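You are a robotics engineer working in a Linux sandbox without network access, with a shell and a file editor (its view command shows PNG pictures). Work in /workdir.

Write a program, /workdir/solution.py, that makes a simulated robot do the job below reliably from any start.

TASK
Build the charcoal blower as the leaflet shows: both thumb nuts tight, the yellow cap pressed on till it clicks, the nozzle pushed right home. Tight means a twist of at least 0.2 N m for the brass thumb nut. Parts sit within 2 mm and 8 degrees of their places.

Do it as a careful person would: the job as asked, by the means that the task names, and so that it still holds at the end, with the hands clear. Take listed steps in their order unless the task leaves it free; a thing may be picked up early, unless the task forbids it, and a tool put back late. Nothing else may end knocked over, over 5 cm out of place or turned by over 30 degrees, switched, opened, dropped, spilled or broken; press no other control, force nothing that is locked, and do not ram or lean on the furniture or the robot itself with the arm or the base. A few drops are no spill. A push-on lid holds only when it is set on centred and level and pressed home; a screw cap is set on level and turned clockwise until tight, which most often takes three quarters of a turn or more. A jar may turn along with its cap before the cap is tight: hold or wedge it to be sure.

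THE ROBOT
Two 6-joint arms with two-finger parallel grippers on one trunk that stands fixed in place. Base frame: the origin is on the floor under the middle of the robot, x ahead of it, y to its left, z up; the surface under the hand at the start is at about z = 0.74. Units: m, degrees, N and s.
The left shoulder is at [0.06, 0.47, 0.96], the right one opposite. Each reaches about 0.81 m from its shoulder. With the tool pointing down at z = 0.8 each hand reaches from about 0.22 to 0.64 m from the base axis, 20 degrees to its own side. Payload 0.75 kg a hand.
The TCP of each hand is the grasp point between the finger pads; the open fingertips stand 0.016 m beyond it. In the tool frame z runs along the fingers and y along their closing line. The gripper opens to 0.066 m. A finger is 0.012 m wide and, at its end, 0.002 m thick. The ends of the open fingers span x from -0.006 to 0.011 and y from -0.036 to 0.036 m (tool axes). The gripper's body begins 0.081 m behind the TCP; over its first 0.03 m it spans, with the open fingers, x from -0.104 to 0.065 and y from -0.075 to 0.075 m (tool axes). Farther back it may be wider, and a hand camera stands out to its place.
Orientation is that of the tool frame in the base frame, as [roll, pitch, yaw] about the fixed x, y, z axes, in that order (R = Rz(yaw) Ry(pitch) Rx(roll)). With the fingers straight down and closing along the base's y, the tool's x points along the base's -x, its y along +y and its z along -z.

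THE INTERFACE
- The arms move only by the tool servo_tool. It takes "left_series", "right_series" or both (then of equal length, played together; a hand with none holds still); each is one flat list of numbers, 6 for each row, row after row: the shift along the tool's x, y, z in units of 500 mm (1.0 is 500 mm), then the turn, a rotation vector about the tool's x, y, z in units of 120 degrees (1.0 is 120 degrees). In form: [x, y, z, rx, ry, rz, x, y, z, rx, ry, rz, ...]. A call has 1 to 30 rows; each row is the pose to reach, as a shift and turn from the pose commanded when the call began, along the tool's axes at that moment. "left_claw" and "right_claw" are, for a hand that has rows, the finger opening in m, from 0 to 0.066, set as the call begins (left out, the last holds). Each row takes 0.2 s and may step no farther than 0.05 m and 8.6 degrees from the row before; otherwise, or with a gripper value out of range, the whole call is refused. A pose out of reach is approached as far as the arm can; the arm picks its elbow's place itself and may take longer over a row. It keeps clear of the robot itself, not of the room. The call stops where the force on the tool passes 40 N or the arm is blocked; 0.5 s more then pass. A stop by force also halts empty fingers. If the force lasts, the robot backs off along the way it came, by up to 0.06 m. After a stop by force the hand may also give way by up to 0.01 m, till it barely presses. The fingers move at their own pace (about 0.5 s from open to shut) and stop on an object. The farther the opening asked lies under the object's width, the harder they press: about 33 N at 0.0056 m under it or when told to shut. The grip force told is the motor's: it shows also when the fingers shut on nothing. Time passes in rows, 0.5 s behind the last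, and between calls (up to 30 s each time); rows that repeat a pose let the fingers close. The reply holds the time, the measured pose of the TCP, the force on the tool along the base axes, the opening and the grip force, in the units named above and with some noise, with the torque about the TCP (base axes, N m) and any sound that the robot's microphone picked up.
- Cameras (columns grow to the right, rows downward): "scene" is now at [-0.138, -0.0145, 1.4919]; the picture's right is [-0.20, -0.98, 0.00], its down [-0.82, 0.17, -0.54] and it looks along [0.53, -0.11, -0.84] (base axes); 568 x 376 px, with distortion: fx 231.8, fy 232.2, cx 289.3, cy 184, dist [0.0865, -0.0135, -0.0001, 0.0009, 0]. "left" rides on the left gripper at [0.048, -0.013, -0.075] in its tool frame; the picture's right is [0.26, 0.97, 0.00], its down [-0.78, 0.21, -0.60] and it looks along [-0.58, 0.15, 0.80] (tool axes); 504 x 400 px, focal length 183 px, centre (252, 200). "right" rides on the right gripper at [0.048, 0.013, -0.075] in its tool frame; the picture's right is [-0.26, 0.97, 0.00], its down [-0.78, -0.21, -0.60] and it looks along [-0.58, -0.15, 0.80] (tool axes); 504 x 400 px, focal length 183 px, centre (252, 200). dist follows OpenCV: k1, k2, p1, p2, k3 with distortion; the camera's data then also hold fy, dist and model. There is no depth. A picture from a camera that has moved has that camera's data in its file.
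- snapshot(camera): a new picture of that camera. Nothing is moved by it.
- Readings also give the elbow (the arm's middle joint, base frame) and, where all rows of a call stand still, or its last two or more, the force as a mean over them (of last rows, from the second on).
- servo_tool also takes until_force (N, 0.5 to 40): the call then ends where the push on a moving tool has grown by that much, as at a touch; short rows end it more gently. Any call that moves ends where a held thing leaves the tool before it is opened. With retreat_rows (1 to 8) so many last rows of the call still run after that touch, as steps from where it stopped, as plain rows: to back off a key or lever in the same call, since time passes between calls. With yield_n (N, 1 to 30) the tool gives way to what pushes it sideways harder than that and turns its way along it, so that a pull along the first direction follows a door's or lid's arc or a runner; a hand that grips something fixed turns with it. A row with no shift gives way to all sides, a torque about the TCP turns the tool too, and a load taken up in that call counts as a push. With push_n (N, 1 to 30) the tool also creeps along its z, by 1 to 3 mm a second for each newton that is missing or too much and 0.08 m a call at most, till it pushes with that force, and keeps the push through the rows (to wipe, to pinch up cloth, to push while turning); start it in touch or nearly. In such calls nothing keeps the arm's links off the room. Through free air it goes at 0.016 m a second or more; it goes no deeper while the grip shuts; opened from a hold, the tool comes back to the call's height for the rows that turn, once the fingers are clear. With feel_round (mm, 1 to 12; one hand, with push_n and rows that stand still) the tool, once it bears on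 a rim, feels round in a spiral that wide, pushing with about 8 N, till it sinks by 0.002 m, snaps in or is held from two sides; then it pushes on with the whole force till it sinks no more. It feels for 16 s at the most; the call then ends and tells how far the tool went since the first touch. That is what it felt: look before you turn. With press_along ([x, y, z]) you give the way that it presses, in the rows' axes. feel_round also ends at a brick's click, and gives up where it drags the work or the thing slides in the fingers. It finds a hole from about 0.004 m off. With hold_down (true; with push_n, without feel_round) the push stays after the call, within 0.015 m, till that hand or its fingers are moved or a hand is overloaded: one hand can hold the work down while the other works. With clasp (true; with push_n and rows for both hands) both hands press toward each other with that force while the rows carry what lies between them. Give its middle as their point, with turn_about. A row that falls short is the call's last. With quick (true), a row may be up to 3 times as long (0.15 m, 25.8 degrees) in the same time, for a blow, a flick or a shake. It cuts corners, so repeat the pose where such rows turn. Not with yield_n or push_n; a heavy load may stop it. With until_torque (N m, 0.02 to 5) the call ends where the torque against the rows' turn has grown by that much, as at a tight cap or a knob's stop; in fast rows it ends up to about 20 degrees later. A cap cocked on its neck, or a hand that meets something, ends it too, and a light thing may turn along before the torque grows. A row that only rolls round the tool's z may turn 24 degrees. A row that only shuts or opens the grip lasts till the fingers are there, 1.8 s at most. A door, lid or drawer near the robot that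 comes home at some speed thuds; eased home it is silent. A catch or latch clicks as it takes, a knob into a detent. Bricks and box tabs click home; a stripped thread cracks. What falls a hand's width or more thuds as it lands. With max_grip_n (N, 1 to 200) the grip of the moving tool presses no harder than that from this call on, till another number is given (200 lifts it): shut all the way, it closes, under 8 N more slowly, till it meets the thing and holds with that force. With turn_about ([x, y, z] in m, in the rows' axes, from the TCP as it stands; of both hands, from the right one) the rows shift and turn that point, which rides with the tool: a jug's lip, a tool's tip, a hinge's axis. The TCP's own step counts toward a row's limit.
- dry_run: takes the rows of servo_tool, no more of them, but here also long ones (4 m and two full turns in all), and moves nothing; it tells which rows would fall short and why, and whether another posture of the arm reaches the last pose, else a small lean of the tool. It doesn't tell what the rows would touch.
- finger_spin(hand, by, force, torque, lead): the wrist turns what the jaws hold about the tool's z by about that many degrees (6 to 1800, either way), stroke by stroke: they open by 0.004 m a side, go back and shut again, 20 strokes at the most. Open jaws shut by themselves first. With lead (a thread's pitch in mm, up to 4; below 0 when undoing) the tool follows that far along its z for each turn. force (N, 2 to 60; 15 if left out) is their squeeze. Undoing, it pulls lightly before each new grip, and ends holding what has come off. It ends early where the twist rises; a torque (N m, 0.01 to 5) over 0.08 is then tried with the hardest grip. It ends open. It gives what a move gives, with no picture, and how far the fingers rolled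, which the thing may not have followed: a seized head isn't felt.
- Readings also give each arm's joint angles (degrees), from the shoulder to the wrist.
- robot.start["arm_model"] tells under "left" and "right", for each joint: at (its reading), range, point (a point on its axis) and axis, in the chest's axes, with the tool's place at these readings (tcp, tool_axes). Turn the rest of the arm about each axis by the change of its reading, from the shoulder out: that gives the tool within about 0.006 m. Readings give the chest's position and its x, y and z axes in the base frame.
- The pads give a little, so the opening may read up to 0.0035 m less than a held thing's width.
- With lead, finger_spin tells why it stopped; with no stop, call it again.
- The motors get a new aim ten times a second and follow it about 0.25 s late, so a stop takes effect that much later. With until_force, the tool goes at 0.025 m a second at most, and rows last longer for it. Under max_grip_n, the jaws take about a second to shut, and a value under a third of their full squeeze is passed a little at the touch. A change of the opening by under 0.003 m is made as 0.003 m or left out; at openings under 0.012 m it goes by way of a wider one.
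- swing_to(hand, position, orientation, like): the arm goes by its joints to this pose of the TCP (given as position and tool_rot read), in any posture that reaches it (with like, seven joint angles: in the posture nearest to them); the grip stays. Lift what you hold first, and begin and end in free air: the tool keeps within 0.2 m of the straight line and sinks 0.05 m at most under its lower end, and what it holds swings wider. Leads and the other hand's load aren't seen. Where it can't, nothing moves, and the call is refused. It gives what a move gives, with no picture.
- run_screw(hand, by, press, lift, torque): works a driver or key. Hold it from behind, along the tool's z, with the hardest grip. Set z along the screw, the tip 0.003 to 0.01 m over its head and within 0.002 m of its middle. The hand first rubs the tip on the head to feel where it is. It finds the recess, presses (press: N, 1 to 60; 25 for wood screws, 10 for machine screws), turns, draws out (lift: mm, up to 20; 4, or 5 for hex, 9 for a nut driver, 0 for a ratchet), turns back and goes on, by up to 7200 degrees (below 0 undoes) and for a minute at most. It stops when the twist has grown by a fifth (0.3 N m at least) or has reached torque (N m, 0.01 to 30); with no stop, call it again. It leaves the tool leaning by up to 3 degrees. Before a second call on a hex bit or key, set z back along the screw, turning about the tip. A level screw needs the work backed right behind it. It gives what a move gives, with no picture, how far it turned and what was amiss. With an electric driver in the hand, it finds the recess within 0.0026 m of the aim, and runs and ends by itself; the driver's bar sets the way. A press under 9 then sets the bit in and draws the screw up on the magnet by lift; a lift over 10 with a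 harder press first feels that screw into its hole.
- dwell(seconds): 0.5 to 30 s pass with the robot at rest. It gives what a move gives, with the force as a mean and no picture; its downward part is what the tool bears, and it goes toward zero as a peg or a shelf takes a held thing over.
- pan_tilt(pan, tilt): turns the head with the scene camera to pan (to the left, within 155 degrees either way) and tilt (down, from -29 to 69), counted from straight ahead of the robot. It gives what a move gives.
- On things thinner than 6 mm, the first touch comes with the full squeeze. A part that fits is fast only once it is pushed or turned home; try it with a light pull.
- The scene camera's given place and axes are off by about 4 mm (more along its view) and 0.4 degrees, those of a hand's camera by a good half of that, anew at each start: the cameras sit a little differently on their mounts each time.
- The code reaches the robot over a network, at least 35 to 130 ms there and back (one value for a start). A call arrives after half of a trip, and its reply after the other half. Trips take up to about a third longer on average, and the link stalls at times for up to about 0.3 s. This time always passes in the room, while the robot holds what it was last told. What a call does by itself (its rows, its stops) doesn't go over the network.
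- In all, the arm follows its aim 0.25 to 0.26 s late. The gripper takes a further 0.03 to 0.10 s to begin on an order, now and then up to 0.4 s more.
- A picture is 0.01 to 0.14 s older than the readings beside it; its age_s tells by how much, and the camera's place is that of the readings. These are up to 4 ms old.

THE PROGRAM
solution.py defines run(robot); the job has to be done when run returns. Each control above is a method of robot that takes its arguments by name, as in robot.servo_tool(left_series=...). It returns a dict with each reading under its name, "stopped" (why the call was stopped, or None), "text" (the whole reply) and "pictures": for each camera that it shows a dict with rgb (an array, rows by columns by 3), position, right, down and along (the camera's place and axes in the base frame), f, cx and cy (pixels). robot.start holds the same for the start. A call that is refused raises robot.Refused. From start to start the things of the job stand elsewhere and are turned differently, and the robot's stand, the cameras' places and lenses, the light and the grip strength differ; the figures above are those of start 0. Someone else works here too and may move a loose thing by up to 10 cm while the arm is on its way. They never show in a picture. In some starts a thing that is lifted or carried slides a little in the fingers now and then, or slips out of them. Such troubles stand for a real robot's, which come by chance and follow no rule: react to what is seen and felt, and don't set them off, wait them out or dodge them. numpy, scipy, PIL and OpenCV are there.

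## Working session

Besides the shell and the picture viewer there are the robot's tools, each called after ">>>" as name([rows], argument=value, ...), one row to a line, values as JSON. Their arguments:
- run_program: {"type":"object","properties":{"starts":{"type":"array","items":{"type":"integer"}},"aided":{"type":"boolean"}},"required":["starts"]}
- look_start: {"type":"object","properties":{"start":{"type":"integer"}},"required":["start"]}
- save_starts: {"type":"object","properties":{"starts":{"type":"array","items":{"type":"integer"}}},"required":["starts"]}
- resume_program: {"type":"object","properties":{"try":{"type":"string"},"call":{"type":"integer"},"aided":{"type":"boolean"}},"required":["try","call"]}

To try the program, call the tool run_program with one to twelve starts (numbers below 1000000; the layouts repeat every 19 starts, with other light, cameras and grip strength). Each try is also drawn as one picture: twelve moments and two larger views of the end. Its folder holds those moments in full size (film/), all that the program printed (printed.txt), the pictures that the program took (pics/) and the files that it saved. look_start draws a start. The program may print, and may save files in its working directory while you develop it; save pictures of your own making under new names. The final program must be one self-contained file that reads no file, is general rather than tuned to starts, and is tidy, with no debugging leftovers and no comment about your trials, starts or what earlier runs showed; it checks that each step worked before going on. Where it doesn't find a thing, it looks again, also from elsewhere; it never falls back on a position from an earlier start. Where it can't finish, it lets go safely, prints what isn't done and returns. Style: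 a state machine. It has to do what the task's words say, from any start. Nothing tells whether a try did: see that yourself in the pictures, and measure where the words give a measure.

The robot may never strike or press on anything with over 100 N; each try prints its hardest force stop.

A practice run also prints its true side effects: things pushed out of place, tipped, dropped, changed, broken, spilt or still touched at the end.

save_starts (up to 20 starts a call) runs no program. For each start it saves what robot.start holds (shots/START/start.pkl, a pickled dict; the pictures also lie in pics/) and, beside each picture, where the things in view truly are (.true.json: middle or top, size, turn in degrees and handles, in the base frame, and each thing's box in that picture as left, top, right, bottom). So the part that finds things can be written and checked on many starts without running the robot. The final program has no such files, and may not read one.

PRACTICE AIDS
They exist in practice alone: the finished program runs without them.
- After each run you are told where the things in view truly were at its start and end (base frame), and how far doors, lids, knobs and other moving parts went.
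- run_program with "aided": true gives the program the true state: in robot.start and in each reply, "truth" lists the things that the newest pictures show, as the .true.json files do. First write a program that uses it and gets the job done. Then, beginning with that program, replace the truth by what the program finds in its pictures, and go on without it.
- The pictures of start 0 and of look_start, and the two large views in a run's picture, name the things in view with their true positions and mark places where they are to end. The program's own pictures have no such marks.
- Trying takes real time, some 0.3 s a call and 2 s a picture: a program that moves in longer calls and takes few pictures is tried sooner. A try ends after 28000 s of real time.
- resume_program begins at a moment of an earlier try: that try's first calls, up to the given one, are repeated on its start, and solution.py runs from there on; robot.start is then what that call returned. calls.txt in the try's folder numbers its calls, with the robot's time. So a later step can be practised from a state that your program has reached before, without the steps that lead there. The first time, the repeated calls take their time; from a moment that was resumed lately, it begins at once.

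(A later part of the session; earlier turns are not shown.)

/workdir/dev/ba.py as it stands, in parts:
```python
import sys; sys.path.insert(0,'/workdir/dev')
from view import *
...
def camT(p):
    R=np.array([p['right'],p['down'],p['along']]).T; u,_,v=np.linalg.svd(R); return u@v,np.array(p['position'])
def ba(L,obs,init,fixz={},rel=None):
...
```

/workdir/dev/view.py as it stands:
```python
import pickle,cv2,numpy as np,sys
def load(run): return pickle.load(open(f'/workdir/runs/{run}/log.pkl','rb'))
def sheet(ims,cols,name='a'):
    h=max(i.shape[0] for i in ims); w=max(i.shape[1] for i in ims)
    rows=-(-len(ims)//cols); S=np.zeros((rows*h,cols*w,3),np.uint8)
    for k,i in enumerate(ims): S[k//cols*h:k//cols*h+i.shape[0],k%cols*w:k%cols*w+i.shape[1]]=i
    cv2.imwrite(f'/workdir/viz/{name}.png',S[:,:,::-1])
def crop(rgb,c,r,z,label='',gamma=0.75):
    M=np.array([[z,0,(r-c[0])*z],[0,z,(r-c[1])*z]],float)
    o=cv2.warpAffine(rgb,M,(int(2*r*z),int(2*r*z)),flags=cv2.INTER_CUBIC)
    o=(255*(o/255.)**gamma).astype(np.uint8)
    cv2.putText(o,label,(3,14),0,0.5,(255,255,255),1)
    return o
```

```bash
mkdir -p /workdir/src; cd /workdir; cat > src/00_head.py <<'EOF'
import math

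import cv2
import numpy as np
from scipy.spatial import ConvexHull
from scipy.spatial.transform import Rotation

MM = 1e-3
UP = np.array([0.0, 0.0, 1.0])


# ---------------------------------------------------------------- poses (4 x 4)

def pose(position=(0, 0, 0), rotation=None):
    result = np.eye(4)
    result[:3, 3] = position
    if rotation is not None:
        result[:3, :3] = rotation
    return result


def turn(axis, degrees):
    """Rotation matrix about 'x', 'y' or 'z'."""
    c, s = math.cos(math.radians(degrees)), math.sin(math.radians(degrees))
    i, j = {"x": (1, 2), "y": (2, 0), "z": (0, 1)}[axis]
    result = np.eye(3)
    result[i, i], result[i, j], result[j, i], result[j, j] = c, -s, s, c
    return result


def level(x, y, z, yaw=0.0):
    return pose((x, y, z), turn("z", yaw))


def inverse(t):
    return pose(-t[:3, :3].T @ t[:3, 3], t[:3, :3].T)


def apply(t, points):
    return np.asarray(points, float) @ t[:3, :3].T + t[:3, 3]


def shifted(t, offset):
    return pose(t[:3, 3] + offset, t[:3, :3])


def rotvec(rotation):
    return Rotation.from_matrix(rotation).as_rotvec()


def rotation_of(vector):
    return Rotation.from_rotvec(vector).as_matrix()


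def twist_between(a, b):
    """Shift and rotation vector that lead from a to b, in a's axes."""
    step = inverse(a) @ b
    return np.concatenate([step[:3, 3], rotvec(step[:3, :3])])


def moved_by(t, twist):
    return t @ pose(twist[:3], rotation_of(twist[3:]))


def yaw_of(t):
    return math.degrees(math.atan2(t[1, 0], t[0, 0]))


def tilt_of(t):
    return math.degrees(math.acos(min(1.0, t[2, 2])))


def heading(vector):
    return math.degrees(math.atan2(vector[1], vector[0]))


def wrap(degrees, period=360.0):
    return (degrees + period / 2) % period - period / 2


def polar(radius, degrees):
    return radius * math.cos(math.radians(degrees)), radius * math.sin(math.radians(degrees))


def norm(vector):
    return float(np.linalg.norm(vector))


def spread(shift_mm, turn_degrees):
    """Standard deviations of a pose; each argument is one number or three."""
    return np.concatenate([np.ones(3) * shift_mm * MM, np.radians(np.ones(3) * turn_degrees)])

EOF
cat > src/10_shape.py <<'EOF'

# ---------------------------------------------------------------- shapes

class Shape:
    """A part's edges and the solids that can hide edges. Built in mm, kept in m."""

    STEP = 1.5

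    def __init__(self):
        self.points = np.zeros((0, 3))
        self.strokes = np.zeros((0, 3))
        self.posts = []
        self.tubes = []
        self.hulls = []
        self.corners = np.zeros((0, 3))

    def _add(self, points, strokes):
        self.points = np.vstack([self.points, points * MM])
        self.strokes = np.vstack([self.strokes, strokes * MM])
        return self

    def line(self, a, b):
        a, b = np.array(a, float), np.array(b, float)
        count = max(1, round(norm(b - a) / self.STEP))
        share = (np.arange(count)[:, None] + 0.5) / count
        return self._add(a + share * (b - a), np.tile((b - a) / count, (count, 1)))

    def path(self, corners, closed=False):
        for a, b in zip(corners, corners[1:] + corners[:1] if closed else corners[1:]):
            self.line(a, b)
        return self

    def ring(self, x, y, z, radius):
        count = max(16, round(2 * math.pi * radius / self.STEP))
        angle = np.arange(count) * 2 * math.pi / count
        cos, sin, zero = np.cos(angle), np.sin(angle), np.zeros(count)
        return self._add(np.c_[x + radius * cos, y + radius * sin, z + zero],
                         np.c_[-sin, cos, zero] * 2 * math.pi * radius / count)

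    def tube(self, x, y, radius, foot, top, bore=0.0, edges="top foot side bore"):
        """An upright cylinder; edges names those of its edges that show."""
        self.tubes.append(np.array([x, y, radius, foot, top, bore]) * MM)
        rim = [np.add((x, y), polar(radius, a)) for a in range(0, 360, 30)]
        self.corners = np.vstack([self.corners, np.array([(*p, z) for p in rim for z in (foot, top)]) * MM])
        if "top" in edges:
            self.ring(x, y, top, radius)
        if "foot" in edges:
            self.ring(x, y, foot, radius)
        if "side" in edges:
            self.posts.append(np.array([x, y, radius, foot, top]) * MM)
        if "bore" in edges and bore:
            self.ring(x, y, top, bore)
        return self

    def hull(self, corners):
        """A convex solid without edges of its own."""
        corners = np.array(corners, float) * MM
        self.hulls.append(np.unique(ConvexHull(corners).equations.round(7), axis=0))
        self.corners = np.vstack([self.corners, corners])
        return self

    def loft(self, first, second):
        """A convex solid between two polygons, with all its edges."""
        self.path(first, closed=True).path(second, closed=True)
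        for a, b in zip(first, second):
            self.line(a, b)
        return self.hull(first + second)

    def box(self, xs, ys, zs):
        plan = [(xs[0], ys[0]), (xs[1], ys[0]), (xs[1], ys[1]), (xs[0], ys[1])]
        return self.loft([(*p, zs[0]) for p in plan], [(*p, zs[1]) for p in plan])

    def gear(self, teeth, root, tip, foot, top, root_width, tip_width, bore=0.0, phase=0.0):
        """A spur gear with a tooth at the angle phase."""
        outline = []
        for k in range(teeth):
            axes = turn("z", phase + 360 * k / teeth)
            for radius, side in ((root, -root_width), (tip, -tip_width), (tip, tip_width), (root, root_width)):
                outline.append(tuple(axes @ (radius, side / 2, top)))
        self.path(outline, closed=True)
        return self.tube(0, 0, (root + tip) / 2, foot, top, bore, edges="bore")

    def edges(self, eye):
        """All edge points and their strokes, with the outlines that cylinders show to the eye."""
        points, strokes = [self.points], [self.strokes]
        for x, y, radius, foot, top in self.posts:
            distance = math.hypot(eye[0] - x, eye[1] - y)
            count = max(1, round((top - foot) / MM / self.STEP))
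            heights = foot + (np.arange(count) + 0.5) * (top - foot) / count
            swing = math.acos(min(1.0, radius / max(distance, 1e-9)))
            for side in (-swing, swing):
                angle = math.atan2(eye[1] - y, eye[0] - x) + side
                foot_point = x + radius * math.cos(angle), y + radius * math.sin(angle)
                points.append(np.c_[np.tile(foot_point, (count, 1)), heights])
                strokes.append(np.tile((0, 0, (top - foot) / count * (swing > 0)), (count, 1)))
        return np.vstack(points), np.vstack(strokes)

    def hides(self, points, eye, swell=-0.15 * MM):
        """Which of the points a solid, grown by swell, hides from the eye."""
        ray = eye - points
        hidden = np.zeros(len(points), bool)
        flat = np.maximum((ray[:, :2] ** 2).sum(1), 1e-12)
        rise = np.where(np.abs(ray[:, 2]) < 1e-9, 1e-9, ray[:, 2])
        for x, y, radius, foot, top, bore in self.tubes:
            offset = points[:, :2] - (x, y)
            middle = -(offset * ray[:, :2]).sum(1) / flat
            miss = (offset ** 2).sum(1) / flat - middle ** 2
            half = np.sqrt(np.maximum((radius + swell) ** 2 / flat - miss, 0))
            low, high = (foot - swell - points[:, 2]) / rise, (top + swell - points[:, 2]) / rise
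            enter = np.maximum(np.maximum(np.minimum(low, high), middle - half), 0)
            leave = np.minimum(np.minimum(np.maximum(low, high), middle + half), 1)
            hit = enter < leave
            if bore:
                half = np.sqrt(np.maximum((bore - swell) ** 2 / flat - miss, 0))
                hit &= (enter < middle - half) | (leave > middle + half)
            hidden |= hit
        for planes in self.hulls:
            height = points @ planes[:, :3].T + planes[:, 3] - swell
            rate = ray @ planes[:, :3].T
            rate = np.where(np.abs(rate) < 1e-12, 1e-12, rate)
            crossing = -height / rate
            enter = np.where(rate < 0, crossing, 0).max(1).clip(0)
            leave = np.where(rate > 0, crossing, 1).min(1).clip(None, 1)
            hidden |= enter < leave
        return hidden

EOF
cat > src/30_fit.py <<'EOF'

# ---------------------------------------------------------------- fitting shapes to pictures

class Node:
    """Something with an uncertain pose, given in its parent's frame (or the room's)."""

    def __init__(self, local, sigma, parent=None):
        self.parent = parent
        self.expect(local, sigma)

    def expect(self, local, sigma):
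        self.local, self.prior, self.sigma = local.copy(), local.copy(), sigma

    @property
    def world(self):
        return self.local if self.parent is None else self.parent.world @ self.local

    def chain(self):
        return [self] + (self.parent.chain() if self.parent else [])


class Body(Node):
    def __init__(self, shape, local, sigma, parent=None, swell=0.5 * MM):
        super().__init__(local, sigma, parent)
        self.shape, self.swell = shape, swell


class View(Node):
    """A picture with the camera's pose, and bodies that only stand in its way."""

    def __init__(self, picture, local, sigma, parent=None):
        super().__init__(local, sigma, parent)
        self.rgb = np.asarray(picture["rgb"])
        self.focal = float(picture["f"])
        self.centre = np.array([picture["cx"], picture["cy"]]) - 0.5
        self.size = np.array(self.rgb.shape[1::-1])
        self.tones = cv2.GaussianBlur(255 * (self.rgb.astype(np.float32) / 255) ** 0.8, (0, 0), 0.6)
        self.screens = []

    def project(self, points):
        seen = apply(inverse(self.world), points)
        return self.centre + self.focal * seen[..., :2] / np.maximum(seen[..., 2:], 1e-3)

    def ray(self, pixels):
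        flat = (np.asarray(pixels, float) - self.centre) / self.focal
        return np.concatenate([flat, np.ones(flat.shape[:-1] + (1,))], -1) @ self.world[:3, :3].T

    def on_plane(self, pixels, height):
        ray, eye = self.ray(pixels), self.world[:3, 3]
        return eye + ray * (height - eye[2]) / np.minimum(ray[..., 2:], -1e-6)

    def sample(self, pixels, image=None):
        pixels = pixels.astype(np.float32)
        return cv2.remap(self.tones if image is None else image, pixels[..., 0], pixels[..., 1],
                         cv2.INTER_CUBIC, borderMode=cv2.BORDER_REPLICATE)

    def in_sight(self, points, bodies, own=None):
        """Which of these points of the room lie in the picture and behind none of the bodies."""
        pixels = self.project(points)
        free = (pixels > 3).all(1) & (pixels < self.size - 4).all(1)
        for body in list(bodies) + self.screens:
            into = inverse(body.world)
            swell = -0.15 * MM if body is own else body.swell
            free[free] = ~body.shape.hides(apply(into, points[free]), apply(into, self.world[:3, 3]), swell)
        return free


class Outline:
    """The edge points of one body that one view can see."""

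    def __init__(self, view, body, bodies):
        self.view, self.body = view, body
        place = body.world
        points, strokes = body.shape.edges(apply(inverse(place), view.world[:3, 3]))
        ends = [view.project(apply(place, points + s * strokes)) for s in (-0.5, 0.5)]
        along = ends[1] - ends[0]
        length = np.linalg.norm(along, axis=1)
        keep = view.in_sight(apply(place, points), bodies, body) & (length > 0.3)
        self.index = np.flatnonzero(keep)
        self.points, self.length = points[keep], np.minimum(length[keep], 4.0)
        self.along = along[keep] / length[keep, None]
        self.normal = self.along[:, ::-1] * (1, -1)
        self.pixels = (ends[0] + ends[1])[keep] / 2

    def search(self, reach):
        """Find the picture's edge across each point, within reach pixels."""
        self.found, self.weight = self.pixels, np.zeros(len(self.pixels))
        self.contrast = self.offset = self.weight
        if not len(self.pixels):
            return self
        steps = np.arange(-math.ceil(reach + 1.5), math.ceil(reach + 1.5) + 0.1, 0.5)
        line = self.pixels[:, None] + steps[:, None] * self.normal[:, None]
        sides = [self.view.sample(line + s * self.along[:, None]) for s in (-1.0, 0.0, 1.0)]
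        profile = sum(sides) / 3
        across = np.linalg.norm(profile[:, 2:] - profile[:, :-2], axis=2)
        lengthwise = np.linalg.norm(sides[2] - sides[0], axis=2)[:, 1:-1] / 2
        before, here, after = across[:, :-2], across[:, 1:-1], across[:, 2:]
        strength = np.maximum(here - 0.7 * lengthwise[:, 1:-1], 0)
        merit = np.sqrt(strength) * np.exp(-0.5 * (steps[2:-2] / (0.7 * reach)) ** 2)
        merit *= (here >= before) & (here > after) & (np.abs(steps[2:-2]) <= reach)
        pick = np.arange(len(merit)), merit.argmax(1)
        bend = np.minimum(before[pick] - 2 * here[pick] + after[pick], -1e-6)
        self.offset = steps[2:-2][pick[1]] + np.clip(0.25 * (before[pick] - after[pick]) / bend, -0.5, 0.5)
        self.contrast = strength[pick] * (merit[pick] > 0)
        self.found = self.pixels + self.offset[:, None] * self.normal
        self.weight = self.length / 3 * self.contrast ** 2 / (self.contrast ** 2 + 12.0 ** 2)
        return self

    def misses(self):
        return ((self.view.project(apply(self.body.world, self.points)) - self.found) * self.normal).sum(1)

    def jacobian(self, slots):
        """How the misses change with the twists of the nodes that have a slot."""
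        points, camera = apply(self.body.world, self.points), self.view.world
        seen = apply(inverse(camera), points)
        slope = np.c_[self.normal, -(self.normal * seen[:, :2]).sum(1) / seen[:, 2]]
        slope = (slope * self.view.focal / seen[:, 2:]) @ camera[:3, :3].T
        rows = np.zeros((len(points), 6 * len(slots)))
        for sign, start in ((1, self.body), (-1, self.view)):
            for node in start.chain():
                if node in slots:
                    own, k = slope @ node.world[:3, :3], 6 * slots[node]
                    rows[:, k:k + 6] += sign * np.c_[own, np.cross(apply(inverse(node.world), points), own)]
        return rows

    def support(self):
        """The share of the outline that lies on an edge of the picture."""
        agree = np.exp(-0.5 * (self.offset / 0.7) ** 2) * np.clip(self.contrast / 10, 0, 1)
        return float((agree * self.length).sum() / (self.length.sum() + 10))


def fit(views, bodies, reaches=(5, 3, 2, 1.5), others=()):
    """Move cameras and bodies till the bodies' edges lie on those of the pictures.

    The other bodies only hide. Returns the outlines that were matched last, by (view, body).
    """
    nodes = {n: None for start in list(views) + list(bodies) for n in start.chain() if n.sigma is not None}
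    slots = {node: k for k, node in enumerate(nodes)}
    stiffness = np.concatenate([node.sigma for node in nodes]) ** -2.0
    everything = list(bodies) + list(others)
    for reach in reaches:
        outlines = [Outline(v, b, everything).search(reach) for v in views for b in bodies]
        for width in (1.0, 0.6, 0.4):
            matrix = np.diag(stiffness)
            pull = -stiffness * np.concatenate([twist_between(n.prior, n.local) for n in nodes])
            for outline in outlines:
                if len(outline.points):
                    misses, rows = outline.misses(), outline.jacobian(slots)
                    scale = width * reach * 0.8
                    weight = outline.weight / (1 + (misses / scale) ** 2) ** 2 / (0.5 * reach) ** 2
                    matrix += rows.T @ (rows * weight[:, None])
                    pull -= rows.T @ (misses * weight)
            covariance = np.linalg.inv(matrix)
            step = covariance @ pull
            for node, k in slots.items():
                node.local = moved_by(node.local, step[6 * k:6 * k + 6])
                node.error = np.sqrt(np.diag(covariance)[6 * k:6 * k + 6])
    return {(v, b): Outline(v, b, everything).search(1.5) for v in views for b in bodies}


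def edge_maps(view, blur):
    """For eight directions, how strong an edge across that direction each pixel has near it."""
    dx, dy = (cv2.Sobel(view.tones, cv2.CV_32F, *order, scale=1 / 8) for order in ((1, 0), (0, 1)))
    maps = []
    for k in range(8):
        cos, sin = polar(1, 22.5 * k)
        across, along = (np.linalg.norm(a * dx + b * dy, axis=2) for a, b in ((cos, sin), (-sin, cos)))
        strength = np.maximum(across - 1.5 * along, 0)
        strength = strength ** 2 / (strength ** 2 + 10.0 ** 2)
        maps.append(cv2.GaussianBlur(strength, (0, 0), blur))
    return maps


def best_shift(view, outlines, maps, reach):
    """The shift in the picture that lays the outlines best on edges: score and (du, dv)."""
    total, length = np.zeros((2 * reach + 1, 2 * reach + 1), np.float32), 10.0
    padded = [np.pad(m, reach) for m in maps]
    for outline in outlines:
        bins = np.round(np.degrees(np.arctan2(outline.normal[:, 1], outline.normal[:, 0])) / 22.5).astype(int) % 8
        for (u, v), k, share in zip(np.round(outline.pixels).astype(int), bins, outline.length):
            total += np.float32(share) * padded[k][v:v + 2 * reach + 1, u:u + 2 * reach + 1]
        length += outline.length.sum()
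    v, u = np.unravel_index(total.argmax(), total.shape)
    return float(total[v, u] / length), np.array([u - reach, v - reach], float)


def swing_view(view, pixel, shift):
    """Turn the camera so that what it expects at the pixel appears shifted by so much."""
    rays = [np.append((p - view.centre) / view.focal, 1) for p in (pixel + shift, pixel)]
    rays = [r / norm(r) for r in rays]
    view.local = view.local @ pose(rotation=rotation_of(np.cross(*rays)))

EOF
cat > dev/mfit.py <<'EOF'
import sys,glob; sys.path.insert(0,'/workdir/dev')
from view import *
for f in ['00_head','10_shape','30_fit']: exec(open(f'/workdir/src/{f}.py').read())
def camT(p):
    R=np.array([p['right'],p['down'],p['along']]).T; u,_,v=np.linalg.svd(R); return pose(p['position'],u@v)
class Dark(View):
    def in_sight(s,points,bodies,own=None):
        f=View.in_sight(s,points,bodies,own)
        px=np.clip(np.round(s.project(points)).astype(int),0,s.size-1)
        return f&(s.mask[px[:,1],px[:,0]]==0)
def fingermask(L,hand):
    m=np.median([l['pic']['rgb'].max(2) for l in L if l['hand']==hand],0)
    return cv2.dilate((m<75).astype(np.uint8),np.ones((7,7)))
def overlay(view,outs,c=None,r=None,z=3,label=''):
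    px=np.vstack([o.pixels for o in outs])
    if c is None: c=(px.min(0)+px.max(0))/2
    if r is None: r=(px.max(0)-px.min(0)).max()/2+8; z=z/r
    im=np.ascontiguousarray(crop(view.rgb,c,r,z,label))
    for o in outs:
        for p,w,f in zip(o.pixels,o.contrast,o.offset):
            q=((p-c+r)*z*16).round().astype(int)
            cv2.circle(im,tuple(map(int,q)),16,(0,255,0) if w>6 and abs(f)<0.7 else (255,0,255),-1,cv2.LINE_AA,4)
    return im
def paramfit(views,body,make,par,sig,rounds=6,reach=(3,2,2,1.5,1.5,1.5,1.5,1.5,1.5,1.5)):
    names=[n for n in par if sig.get(n,2)>0]; p0=dict(par); par=dict(par)
    for rd in range(rounds):
        body.shape=make(par); rc=reach[rd]
        outs=[Outline(v,body,[body]).search(rc) for v in views]
        n=len(names); H=np.zeros((n+6*len(views),)*2); g=np.zeros(len(H))
        alts=[]
        for nm in names:
            q=dict(par); q[nm]+=1e-4; alts.append(make(q))
        for k,(v,o) in enumerate(zip(views,outs)):
            eye=apply(inverse(body.world),v.world[:3,3]); r=o.misses(); J=np.zeros((len(r),len(H)))
            J[:,n+6*k:n+6*k+6]=o.jacobian({v:0}); base=v.project(apply(body.world,o.points))
            for j,a in enumerate(alts):
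                P=a.edges(eye)[0]
                if len(P)!=len(body.shape.edges(eye)[0]): continue
                J[:,j]=((v.project(apply(body.world,P[o.index]))-base)*o.normal).sum(1)/1e-4
            w=o.weight/(1+(r/(0.45*rc))**2)**2/0.5**2
            H+=J.T@(J*w[:,None]); g-=J.T@(r*w)
            s=slice(n+6*k,n+6*k+6); H[s,s]+=np.diag(v.sigma**-2.); g[s]-=v.sigma**-2.*twist_between(v.prior,v.local)
        for j,nm in enumerate(names): H[j,j]+=sig.get(nm,2)**-2.; g[j]-=(par[nm]-p0[nm])*sig.get(nm,2)**-2.
        C=np.linalg.inv(H); d=C@g
        for j,nm in enumerate(names): par[nm]+=d[j]
        for k,v in enumerate(views): v.local=moved_by(v.local,d[n+6*k:n+6*k+6])
    body.shape=make(par)
    print(', '.join(f'{nm}={par[nm]:.2f}({C[j,j]**.5:.2f})' for j,nm in enumerate(names)))
    outs=[Outline(v,body,[body]).search(1.5) for v in views]
    print('support',np.round([o.support() for o in outs],2),'rms',np.sqrt(np.average(np.concatenate([o.offset**2 for o in outs]),weights=np.concatenate([o.weight for o in outs]))).round(3))
    return par,outs
def getviews(L,tag,body,reach=25,idx=None):
    views=[]; masks={h:fingermask(L,h) for h in('left','right')}
    for i,l in enumerate(L):
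        if l['tag'].split('_')[0]!=tag or (idx and i not in idx): continue
        v=Dark(l['pic'],camT(l['pic']),spread(8,2)); v.mask=masks[l['hand']]; v.i=i
        o=Outline(v,body,[body]); sc,sh=best_shift(v,[o],edge_maps(v,1.5),reach); swing_view(v,o.pixels.mean(0),sh)
        fit([v],[body],(6,4,3,3)); views.append(v)
    return views
EOF
cat > dev/m_case.py <<'EOF'
from mfit import *
L=load('006_start4')
def make(p):
    s=Shape(); H=p['H']
    s.tube(0,0,p['ro'],0,H,p['ri']); s.ring(0,0,p['floor'],p['ri']); s.tube(0,0,p['ri'],0,p['floor'],edges='')
    s.tube(0,0,p['pr'],p['floor'],p['pt'],edges='top side')
    for a in (p['aA'],p['aB']):
        x,y=polar(p['rs'],a); s.tube(x,y,p['br'],0,p['bH']); s.tube(x,y,p['sr'],p['bH'],p['st'])
    s.box((p['f0'],p['f1']),(-p['fw'],p['fw']),(0,p['fH']))
    s.box((50,p['f0']),(-p['nw'],p['nw']),(0,p['nH'])) if 0 else s.path([(54,-p['nw'],p['nH']),(p['f0'],-p['nw'],p['nH']),(p['f0'],p['nw'],p['nH']),(54,p['nw'],p['nH'])]).hull([(x,y,z) for x in(54,p['f0']) for y in(-p['nw'],p['nw']) for z in(0,p['nH'])])
    x0,x1,y1,z0,z1=p['o0'],p['o1'],p['oy'],p['oz0'],p['oz1']
    s.path([(x0,-22,z1),(x0,y1,z1),(x1,y1,z1),(x1,-53,z1)]).path([(x0,-22,z0),(x0,y1,z0),(x1,y1,z0),(x1,-53,z0)]).line((x0,y1,z0),(x0,y1,z1)).line((x1,y1,z0),(x1,y1,z1))
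    s.hull([(x,y,z) for x,y in[(x0,-22),(x0,y1),(x1,y1),(x1,-50)] for z in(z0,z1)])
    s.box((p['s0'],p['s1']),(p['sy'],y1),(p['sz0'],p['sz1']))
    return s
par=dict(H=40,ro=58,ri=53,floor=5.5,pr=3,pt=60,aA=144.6,aB=-59.6,rs=72.7,br=13,bH=40.5,sr=3,st=55.7,f0=79,f1=85,fw=52,fH=40,nw=22,nH=36,o0=-57.3,o1=-24,oy=-85,oz0=5,oz1=39,s0=-55,s1=-26.5,sy=-111,sz0=7,sz1=37)
cams,P=pickle.load(open('/workdir/dev/case_ba.pkl','rb'))
body=Body(make(par),level(P['pt'][0],P['pt'][1],0.74),None)
views=getviews(L,'case',body)
par,outs=paramfit(views,body,make,par,dict(rs=0.05,oz0=4,sz0=4,nH=4,nw=4),rounds=10)
sheet([overlay(v,[o],z=250,label=str(v.i)) for v,o in zip(views,outs) if v.i in(34,35,36,114,115,117)],3)
EOF
cd dev; time python3 m_case.py
```

```text
H=41.37(0.11), ro=58.53(0.06), ri=54.17(0.06), floor=6.19(0.13), pr=3.32(0.04), pt=60.60(0.15), aA=144.54(0.06), aB=-59.46(0.05), rs=72.69(0.05), br=13.01(0.02), bH=40.58(0.10), sr=2.89(0.03), st=56.90(0.14), f0=80.37(0.12), f1=87.89(0.14), fw=52.29(0.09), fH=38.01(0.12), nw=21.77(0.11), nH=37.95(0.12), o0=-58.06(0.07), o1=-24.67(0.08), oy=-84.86(0.09), oz0=5.18(0.38), oz1=41.65(0.17), s0=-56.44(0.10), s1=-27.05(0.10), sy=-110.35(0.11), sz0=8.12(0.54), sz1=38.29(0.19)
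support [0.43 0.46 0.42 0.5  0.45 0.62 0.66 0.7  0.55 0.74 0.56] rms 0.629
real	0m7.523s
user	0m9.679s
sys	0m0.338s
```

View /workdir/viz/a.png

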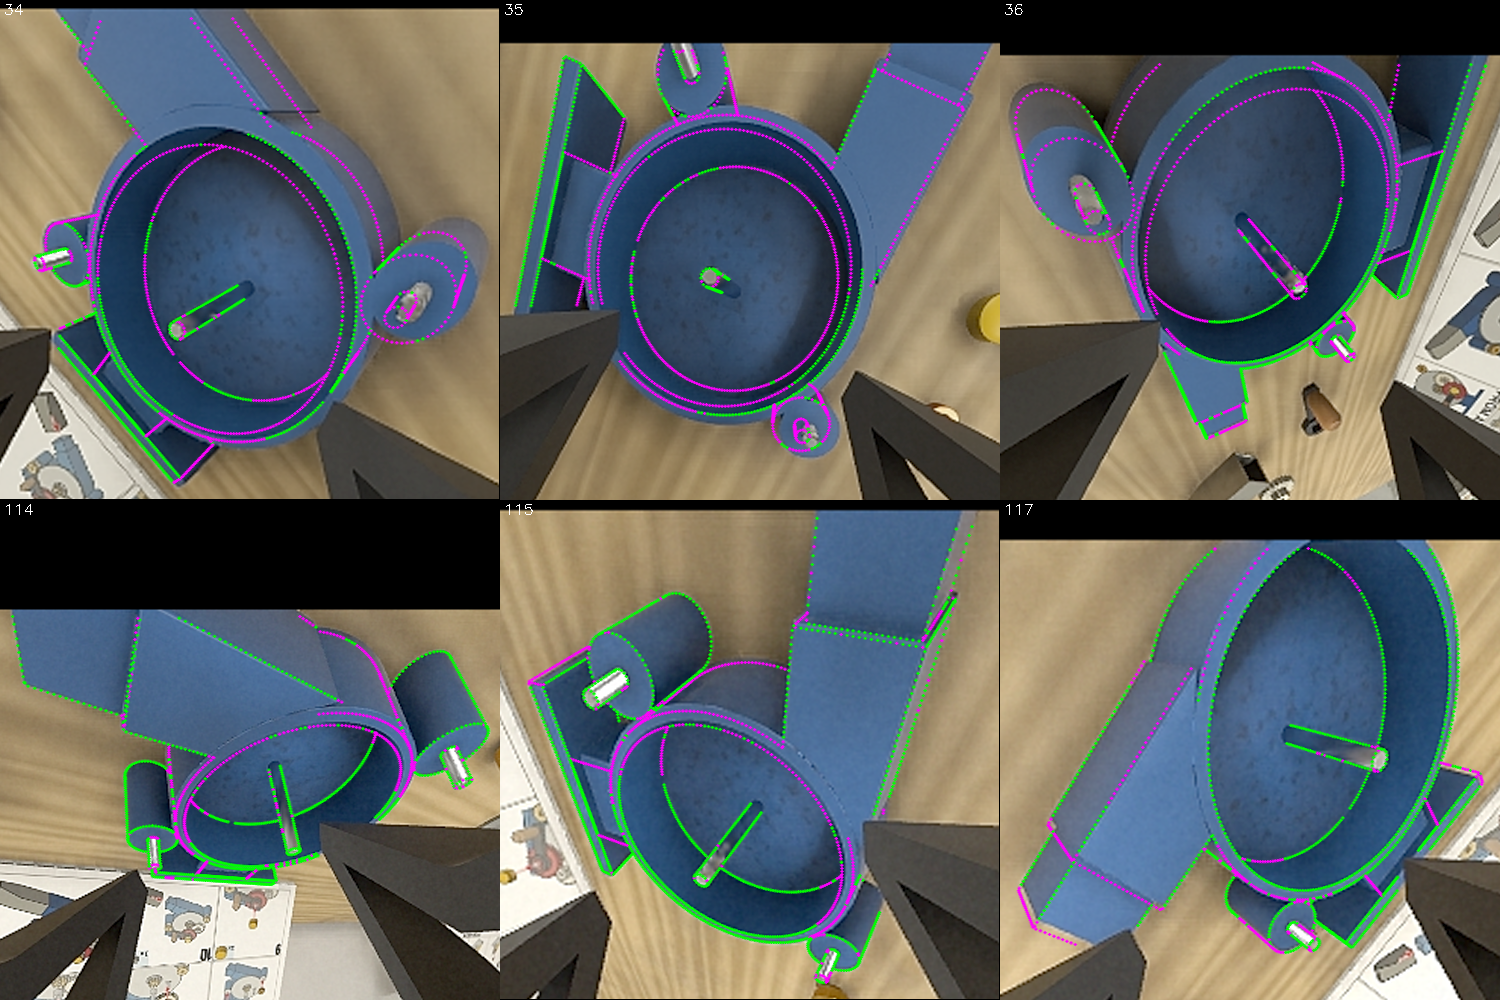

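```bash
cd /workdir/dev; python3 - <<'EOF'
t=open('m_case.py').read()
t=t.replace("H=40,ro=58,ri=53","H=41,ro=60,ri=55").replace("f0=79,f1=85,fw=52,fH=40","f0=80,f1=86.5,fw=52,fH=39").replace("o0=-57.3,o1=-24,oy=-85,oz0=5,oz1=39,s0=-55,s1=-26.5,sy=-111,sz0=7,sz1=37","o0=-58,o1=-24.5,oy=-85,oz0=6,oz1=41,s0=-56,s1=-27,sy=-110,sz0=8,sz1=38.5")
t=t.replace("par,outs=paramfit","""for v in views:
    if v.i in cams: v.local=pose(cams[v.i][1],cams[v.i][0]); fit([v],[body],(4,3,3))
par,outs=paramfit(views,body,make,par,dict(rs=0.05,oz0=4,sz0=4,nH=4,nw=4),rounds=6)
for v in views: fit([v],[body],(8,5,3,2))
par,outs=paramfit""")
t+="\nfor v in views: print(v.i,(twist_between(v.prior,v.local)*[1e3,1e3,1e3,57,57,57]).round(1))\n"
open('m_case.py','w').write(t)
EOF
python3 m_case.py
```

```text
H=40.05(0.08), ro=60.57(0.05), ri=55.50(0.04), floor=4.87(0.09), pr=3.32(0.03), pt=59.85(0.14), aA=145.11(0.04), aB=-59.24(0.04), rs=72.70(0.05), br=13.08(0.02), bH=40.23(0.09), sr=2.95(0.02), st=55.82(0.13), f0=79.56(0.09), f1=86.95(0.11), fw=52.13(0.07), fH=38.73(0.09), nw=21.46(0.11), nH=38.66(0.10), o0=-57.58(0.05), o1=-23.60(0.06), oy=-85.56(0.07), oz0=0.25(0.23), oz1=39.48(0.11), s0=-55.66(0.08), s1=-25.29(0.07), sy=-111.18(0.10), sz0=4.67(0.46), sz1=35.02(0.14)
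support [0.41 0.89 0.88 0.86 0.85 0.87 0.86 0.85 0.85 0.9  0.88] rms 0.337
H=40.04(0.08), ro=60.59(0.05), ri=55.51(0.04), floor=4.89(0.09), pr=3.41(0.03), pt=59.77(0.14), aA=145.12(0.04), aB=-59.26(0.03), rs=72.70(0.05), br=13.08(0.02), bH=40.26(0.09), sr=2.91(0.02), st=56.53(0.12), f0=79.56(0.09), f1=86.95(0.11), fw=52.09(0.07), fH=38.70(0.09), nw=21.34(0.11), nH=38.67(0.10), o0=-57.59(0.05), o1=-23.59(0.06), oy=-85.57(0.07), oz0=-0.00(0.21), oz1=39.43(0.11), s0=-55.67(0.07), s1=-25.26(0.07), sy=-111.22(0.10), sz0=4.70(0.39), sz1=34.89(0.14)
support [0.43 0.89 0.88 0.86 0.85 0.88 0.86 0.85 0.85 0.9  0.87] rms 0.367
33 [ 2.3 -9.5 -0.2 -3.1 -0.4 -1. ]
34 [-1.5  1.7  3.8  0.5  0.4 -0.3]
35 [-2.7  0.6  3.1  0.2  0.7  0.2]
36 [-0.6 -0.8  2.9 -0.3  0.1 -0.6]
37 [-1.3 -0.7  2.7 -0.6  0.5  0. ]
113 [ 1.2  1.7 -0.1  0.2 -1.6 -0.5]
114 [ 2.5  1.7 -0.4  0.5 -0.4 -0.7]
115 [ 0.6  3.5  0.3  1.   0.2 -0.3]
116 [-0.7  2.5 -0.3  0.6  0.9  0.6]
117 [ 0.5 -0.1 -1.1 -0.6 -0.4 -0.7]
118 [-0.9  0.5 -0.3 -1.1  0.6  0.4]
```

View /workdir/viz/a.png

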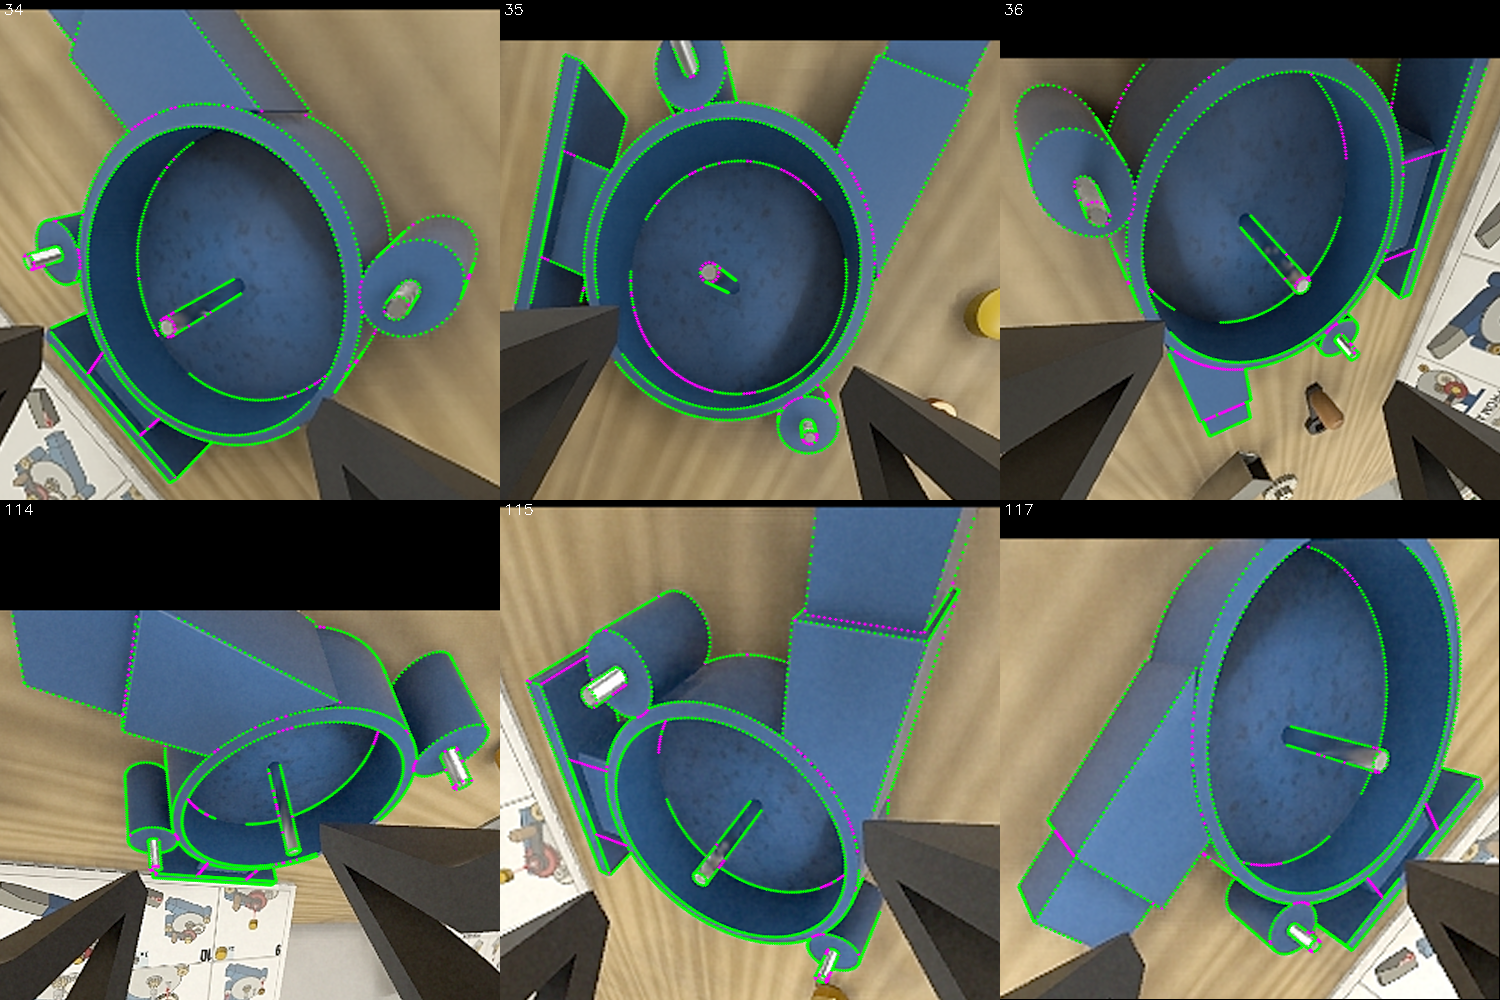

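```bash
cd /workdir/dev; sed -i "s/^views=getviews(L,'case',body)/views=[v for v in getviews(L,'case',body) if v.i!=33]/; s/rs=72.7/rs=72/; s/nH=36/nH=32/; s/oz0=6,oz1=41/oz0=0,oz1=39/; s/sz0=8,sz1=38.5/sz0=5,sz1=35/; s/rs=0.05/rs=0.005/g; /^for v in views: print/d" m_case.py; python3 m_case.py | tail -2
cat > m_parts.py <<'EOF'
from mfit import *
L=load('006_start4')
def plate(p):
    s=Shape(); s.tube(0,0,p['r'],0,p['t'],p['hole']); s.ring(0,0,0,p['hole'])
    for a in(p['aA'],p['aB']): s.tube(*polar(p['rs'],a),p['er'],p['e0'],p['et'],p['eh'])
    x,y=polar(p['r1'],p['a1']); s.tube(x,y,p['c1r'],p['t'],p['c1'],edges='top side'); s.tube(x,y,p['p1r'],p['c1'],p['p1'],edges='top side')
    x,y=polar(p['r2'],p['a2']); s.tube(x,y,p['c2r'],p['t'],p['c2'],edges='top side'); s.tube(x,y,p['p2r'],p['c2'],p['p2'],edges='top side')
    return s
def fan(p):
    s=Shape(); s.tube(0,0,p['r'],0,p['t'])
    for k in range(10):
        R=turn('z',p['ph']+36*k); pl=[R@(x,y,0) for x,y in[(p['v0'],-p['vw']),(p['v1'],-p['vw']),(p['v1'],p['vw']),(p['v0'],p['vw'])]]
        s.loft([(x,y,p['t']) for x,y,_ in pl],[(x,y,p['vh']) for x,y,_ in pl])
    s.tube(0,0,p['hr'],p['t'],p['g0'],edges='side'); s.gear(10,p['root'],p['tip'],p['g0'],p['top'],p['rw'],p['tw'],p['bore'],p['gph'])
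    return s
def gearsides(s,n,tip,z0,z1,ph):
    for k in range(n):
        x,y=polar(tip,ph+360*k/n); s.line((x,y,z0),(x,y,z1))
def red(p,n=28):
    s=Shape(); s.gear(n,p['root'],p['tip'],0,p['t'],p['rw'],p['tw'],0,p['ph']); s.gear(n,p['root'],p['tip'],-0.01,0,p['rw'],p['tw'],0,p['ph'])
    R=turn('z',p['sph']); pl=[R@(x*p['sq'],y*p['sq'],0) for x,y in[(-1,-1),(1,-1),(1,1),(-1,1)]]
    s.loft([(x,y,p['t']) for x,y,_ in pl],[(x,y,p['top']) for x,y,_ in pl]); s.ring(0,0,p['top'],p['bore']); return s
def cream(p,n=24):
    s=Shape(); s.gear(n,p['root'],p['tip'],0,p['t'],p['rw'],p['tw'],0,p['ph']); s.gear(n,p['root'],p['tip'],-0.01,0,p['rw'],p['tw'],0,p['ph'])
    s.gear(10,p['root2'],p['tip2'],p['t'],p['top'],p['rw2'],p['tw2'],p['bore'],p['ph2']); return s
def crank(p):
    s=Shape(); s.tube(0,0,p['r'],0,p['h']); q=p['sq']
    s.path([(-q,-q,p['h']),(q,-q,p['h']),(q,q,p['h']),(-q,q,p['h'])],True)
    s.box((12,p['L']),(-p['w'],p['w']),(0,p['t'])); s.tube(p['L'],0,p['w'],0,p['t'],edges='foot'); s.tube(p['L'],0,p['hr'],p['h0'],p['h1'],edges='side'); s.tube(p['L'],0,p['tr'],p['h1'],p['top'],edges='top'); return s
def nozzle(p):
    s=Shape(); sec=lambda x,w,a,b:[(x,-w,a),(x,w,a),(x,w,b),(x,-w,b)]
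    s.loft(sec(0,p['w'],0,p['h']),sec(p['l1'],p['w'],0,p['h'])); s.loft(sec(p['l1'],p['w'],0,p['h']),sec(p['l2'],p['w2'],p['z0'],p['z1']))
    s.path(sec(0,p['wi'],p['zi0'],p['zi1']),True); return s
def nut(p): return Shape().tube(0,0,p['r'],p['z0'],p['top'],p['bore'])
def cap(p): return Shape().tube(0,0,p['r'],0,p['z1'],edges='foot side').tube(0,0,p['r2'],p['z1'],p['top'],edges='top')
def bush(p): return Shape().tube(0,0,p['r'],0,p['top'],p['bore'])
def at(x,y,yaw,off=(0,0)):
    T=level(x,y,0.74,yaw); return T@pose((-off[0]*MM,-off[1]*MM,0))
S=dict(
plate=(plate,at(0.565,0.286,84,(-6,-7.5)),dict(r=60,t=3,hole=15.5,aA=145,aB=-59.3,rs=72,er=13,e0=0,et=3.5,eh=3.5,r1=34,a1=84,c1r=6.5,c1=6,p1r=3.5,p1=30,r2=38,a2=27,c2r=6.5,c2=17,p2r=3.5,p2=50),dict(rs=0.005,aA=0.005,a1=5,a2=5,c2=4,p1=4)),
fan=(fan,at(0.314,0.143,163),dict(r=50,t=2,ph=0,v0=11,v1=50,vw=1,vh=18,hr=7.5,g0=30,root=7.5,tip=12,top=42,rw=3.2,tw=1.2,bore=3.8,gph=0),dict(r=0.01,ph=10,gph=10,vh=4)),
red=(red,at(0.397,-0.271,-152),dict(root=25.5,tip=30,t=10,rw=3.5,tw=1.3,ph=0,sph=0,sq=8,top=21,bore=3.8),dict(tip=0.01,ph=5,sph=5)),
cream=(cream,at(0.583,-0.361,-1),dict(root=21,tip=25.5,t=10,rw=3.5,tw=1.3,ph=0,ph2=0,root2=7.5,tip2=12,rw2=3.2,tw2=1.2,top=21,bore=3.8),dict(top=0.2,tip=0.2,ph=5,ph2=5)),
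crank=(crank,at(0.631,-0.213,99,(24.5,0)),dict(r=15.5,h=10,sq=8.5,L=56,w=7,t=5,hr=8,h0=8,h1=38,tr=5,top=43),dict(r=0.1,top=0.2)),
nozzle=(nozzle,at(0.52,-0.268,-144,(44,0)),dict(w=17.5,h=35,l1=40,l2=88,w2=22,z0=10,z1=24,wi=15.5,zi0=2,zi1=33),dict(l2=0.01,l1=5,z0=5,z1=5)),
nut=(nut,at(0.515,0.119,0),dict(r=12.3,z0=4,top=15,bore=3),dict(top=0.2,r=0.2)),
cap=(cap,at(0.462,-0.055,0),dict(r=11,z1=14,r2=10.3,top=15),dict(r=0.01)),
bush=(bush,at(0.46,-0.002,0),dict(r=8,top=10,bore=3.8),dict(r=0.01)))
ims=[]
for name in sys.argv[1:]:
    make,T,par,sig=S[name]; print('==',name)
    if name in('red','cream'):
        for n in range(20,32):
            b=Body(make(par,n),T,None); l=[l for l in L if l['tag']==name+'_0_0_0'][0]; v=View(l['pic'],camT(l['pic']),spread(8,2)); m=edge_maps(v,0.7); best=[]
            for ph in np.arange(0,360/n,2):
                for sc in(0.96,0.98,1,1.02,1.04):
                    b.shape=Shape().gear(n,par['root']*sc,par['tip']*sc,0,par['t'],3.5,1.3,0,ph); best.append((round(best_shift(v,[Outline(v,b,[b])],m,12)[0],2),float(ph),sc))
            print(n,max(best),end='; ')
        print()
    body=Body(make(par),T,None); views=getviews(L,name,body,18)
    par,outs=paramfit(views,body,make,par,sig,rounds=8)
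    med=np.median([o.support() for o in outs]); views=[v for v in views]
    for v in views: fit([v],[body],(4,3,2))
    views=[v for v,o in zip(views,outs) if o.support()>0.8*med]
    par,outs=paramfit(views,body,make,par,sig,rounds=8)
    ims+=[overlay(views[k],[outs[k]],z=190,label=name+str(views[k].i)) for k in (0,1,len(views)//2,-1)]
sheet(ims,4)
EOF
python3 m_parts.py plate fan red cream
```

```text
H=39.58(0.08), ro=60.01(0.02), ri=54.98(0.02), floor=4.74(0.10), pr=3.36(0.03), pt=59.13(0.14), aA=145.14(0.04), aB=-59.24(0.04), rs=72.00(0.00), br=12.96(0.02), bH=39.80(0.09), sr=2.88(0.02), st=55.93(0.11), f0=78.58(0.07), f1=85.91(0.09), fw=51.45(0.06), fH=38.46(0.09), nw=21.99(0.07), nH=32.25(0.11), o0=-57.02(0.04), o1=-23.35(0.05), oy=-84.76(0.05), oz0=0.12(0.23), oz1=39.00(0.11), s0=-55.09(0.07), s1=-25.00(0.07), sy=-110.15(0.06), sz0=4.41(0.45), sz1=34.53(0.15)
support [0.9  0.87 0.87 0.86 0.88 0.87 0.86 0.85 0.91 0.86] rms 0.31
== plate
r=59.96(0.03), t=0.01(0.04), hole=16.98(0.02), aA=145.00(0.00), aB=-59.10(0.07), rs=72.00(0.00), er=12.80(0.02), e0=-3.34(0.14), et=0.45(0.09), eh=3.26(0.03), r1=34.05(0.07), a1=86.28(0.12), c1r=5.83(0.07), c1=3.13(0.27), p1r=3.20(0.06), p1=28.17(0.35), r2=36.58(0.06), a2=26.81(0.17), c2r=5.99(0.08), c2=16.38(0.25), p2r=3.37(0.05), p2=48.19(0.23)
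support [0.86 0.84 0.81 0.81 0.87 0.85 0.86 0.89 0.9  0.85 0.9 ] rms 0.315
r=59.96(0.03), t=0.00(0.04), hole=16.98(0.02), aA=145.00(0.00), aB=-59.11(0.07), rs=72.00(0.00), er=12.80(0.02), e0=-3.42(0.14), et=0.42(0.09), eh=3.26(0.03), r1=33.84(0.07), a1=86.62(0.12), c1r=5.72(0.07), c1=2.30(0.27), p1r=3.02(0.06), p1=28.32(0.38), r2=36.06(0.06), a2=25.21(0.16), c2r=5.95(0.08), c2=15.12(0.23), p2r=3.45(0.04), p2=47.68(0.20)
support [0.88 0.86 0.81 0.82 0.89 0.86 0.87 0.9  0.91 0.85 0.92] rms 0.316
== fan
r=50.00(0.01), t=2.77(0.10), ph=-0.52(0.56), v0=10.75(0.07), v1=49.72(0.03), vw=0.92(0.01), vh=22.13(0.11), hr=8.10(0.08), g0=30.00(2.00), root=7.61(0.06), tip=11.76(0.07), top=42.45(0.12), rw=3.38(0.10), tw=1.56(0.10), bore=3.62(0.04), gph=-0.55(0.57)
support [0.82 0.78 0.75 0.81 0.83 0.83 0.81 0.84 0.84 0.82 0.81] rms 0.373
r=50.00(0.01), t=2.98(0.10), ph=-0.53(0.56), v0=10.45(0.07), v1=49.69(0.03), vw=0.93(0.01), vh=22.37(0.11), hr=8.11(0.08), g0=30.00(2.00), root=7.63(0.06), tip=11.77(0.07), top=42.63(0.12), rw=3.38(0.10), tw=1.56(0.10), bore=3.61(0.04), gph=-0.56(0.57)
support [0.82 0.79 0.76 0.81 0.84 0.84 0.82 0.84 0.84 0.82 0.81] rms 0.363
== red
20 (0.14, 12.0, 1); 21 (0.14, 14.0, 0.98); 22 (0.15, 12.0, 0.98); 23 (0.15, 0.0, 0.98); 24 (0.14, 14.0, 0.98); 25 (0.14, 12.0, 1); 26 (0.19, 2.0, 0.96); 27 (0.24, 2.0, 0.96); 28 (0.34, 0.0, 0.98); 29 (0.25, 2.0, 1); 30 (0.2, 0.0, 1.02); 31 (0.17, 0.0, 1.04); 
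root=25.84(0.03), tip=30.00(0.01), t=8.69(0.09), rw=3.47(0.06), tw=1.37(0.05), ph=0.66(0.56), sph=0.23(0.60), sq=8.12(0.02), top=20.79(0.11), bore=4.04(0.03)
support [0.9  0.88 0.82 0.87 0.89 0.87 0.82 0.86 0.89 0.84 0.88] rms 0.332
root=25.83(0.03), tip=30.00(0.01), t=8.69(0.09), rw=3.47(0.06), tw=1.37(0.05), ph=0.68(0.56), sph=0.25(0.60), sq=8.12(0.02), top=20.78(0.11), bore=4.04(0.03)
support [0.89 0.88 0.82 0.87 0.89 0.87 0.82 0.86 0.89 0.84 0.88] rms 0.332
== cream
20 (0.33, 4.0, 1.02); 21 (0.33, 6.0, 1.02); 22 (0.39, 10.0, 0.96); 23 (0.5, 0.0, 0.98); 24 (0.69, 8.0, 1.02); 25 (0.47, 2.0, 1.02); 26 (0.36, 10.0, 1.04); 27 (0.32, 10.0, 1); 28 (0.32, 8.0, 1); 29 (0.32, 4.0, 1); 30 (0.32, 4.0, 1.02); 31 (0.32, 2.0, 1); 
root=21.41(0.15), tip=25.53(0.16), t=9.44(0.11), rw=3.41(0.10), tw=1.62(0.08), ph=-0.27(0.57), ph2=0.77(0.62), root2=7.12(0.22), tip2=11.55(0.18), rw2=4.30(0.25), tw2=0.62(0.21), top=20.90(0.14), bore=4.38(0.08)
support [0.37 0.4  0.5  0.46 0.43 0.41 0.44 0.38 0.4  0.48 0.39] rms 0.794
root=21.78(0.15), tip=25.53(0.16), t=9.15(0.11), rw=3.31(0.10), tw=1.66(0.08), ph=-0.18(0.57), ph2=1.20(0.62), root2=7.13(1.46), tip2=11.26(0.19), rw2=4.31(1.37), tw2=0.37(0.24), top=20.83(0.14), bore=4.84(0.08)
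support [0.37 0.39 0.52 0.46 0.46 0.39 0.44 0.39 0.4  0.5  0.4 ] rms 0.797
```

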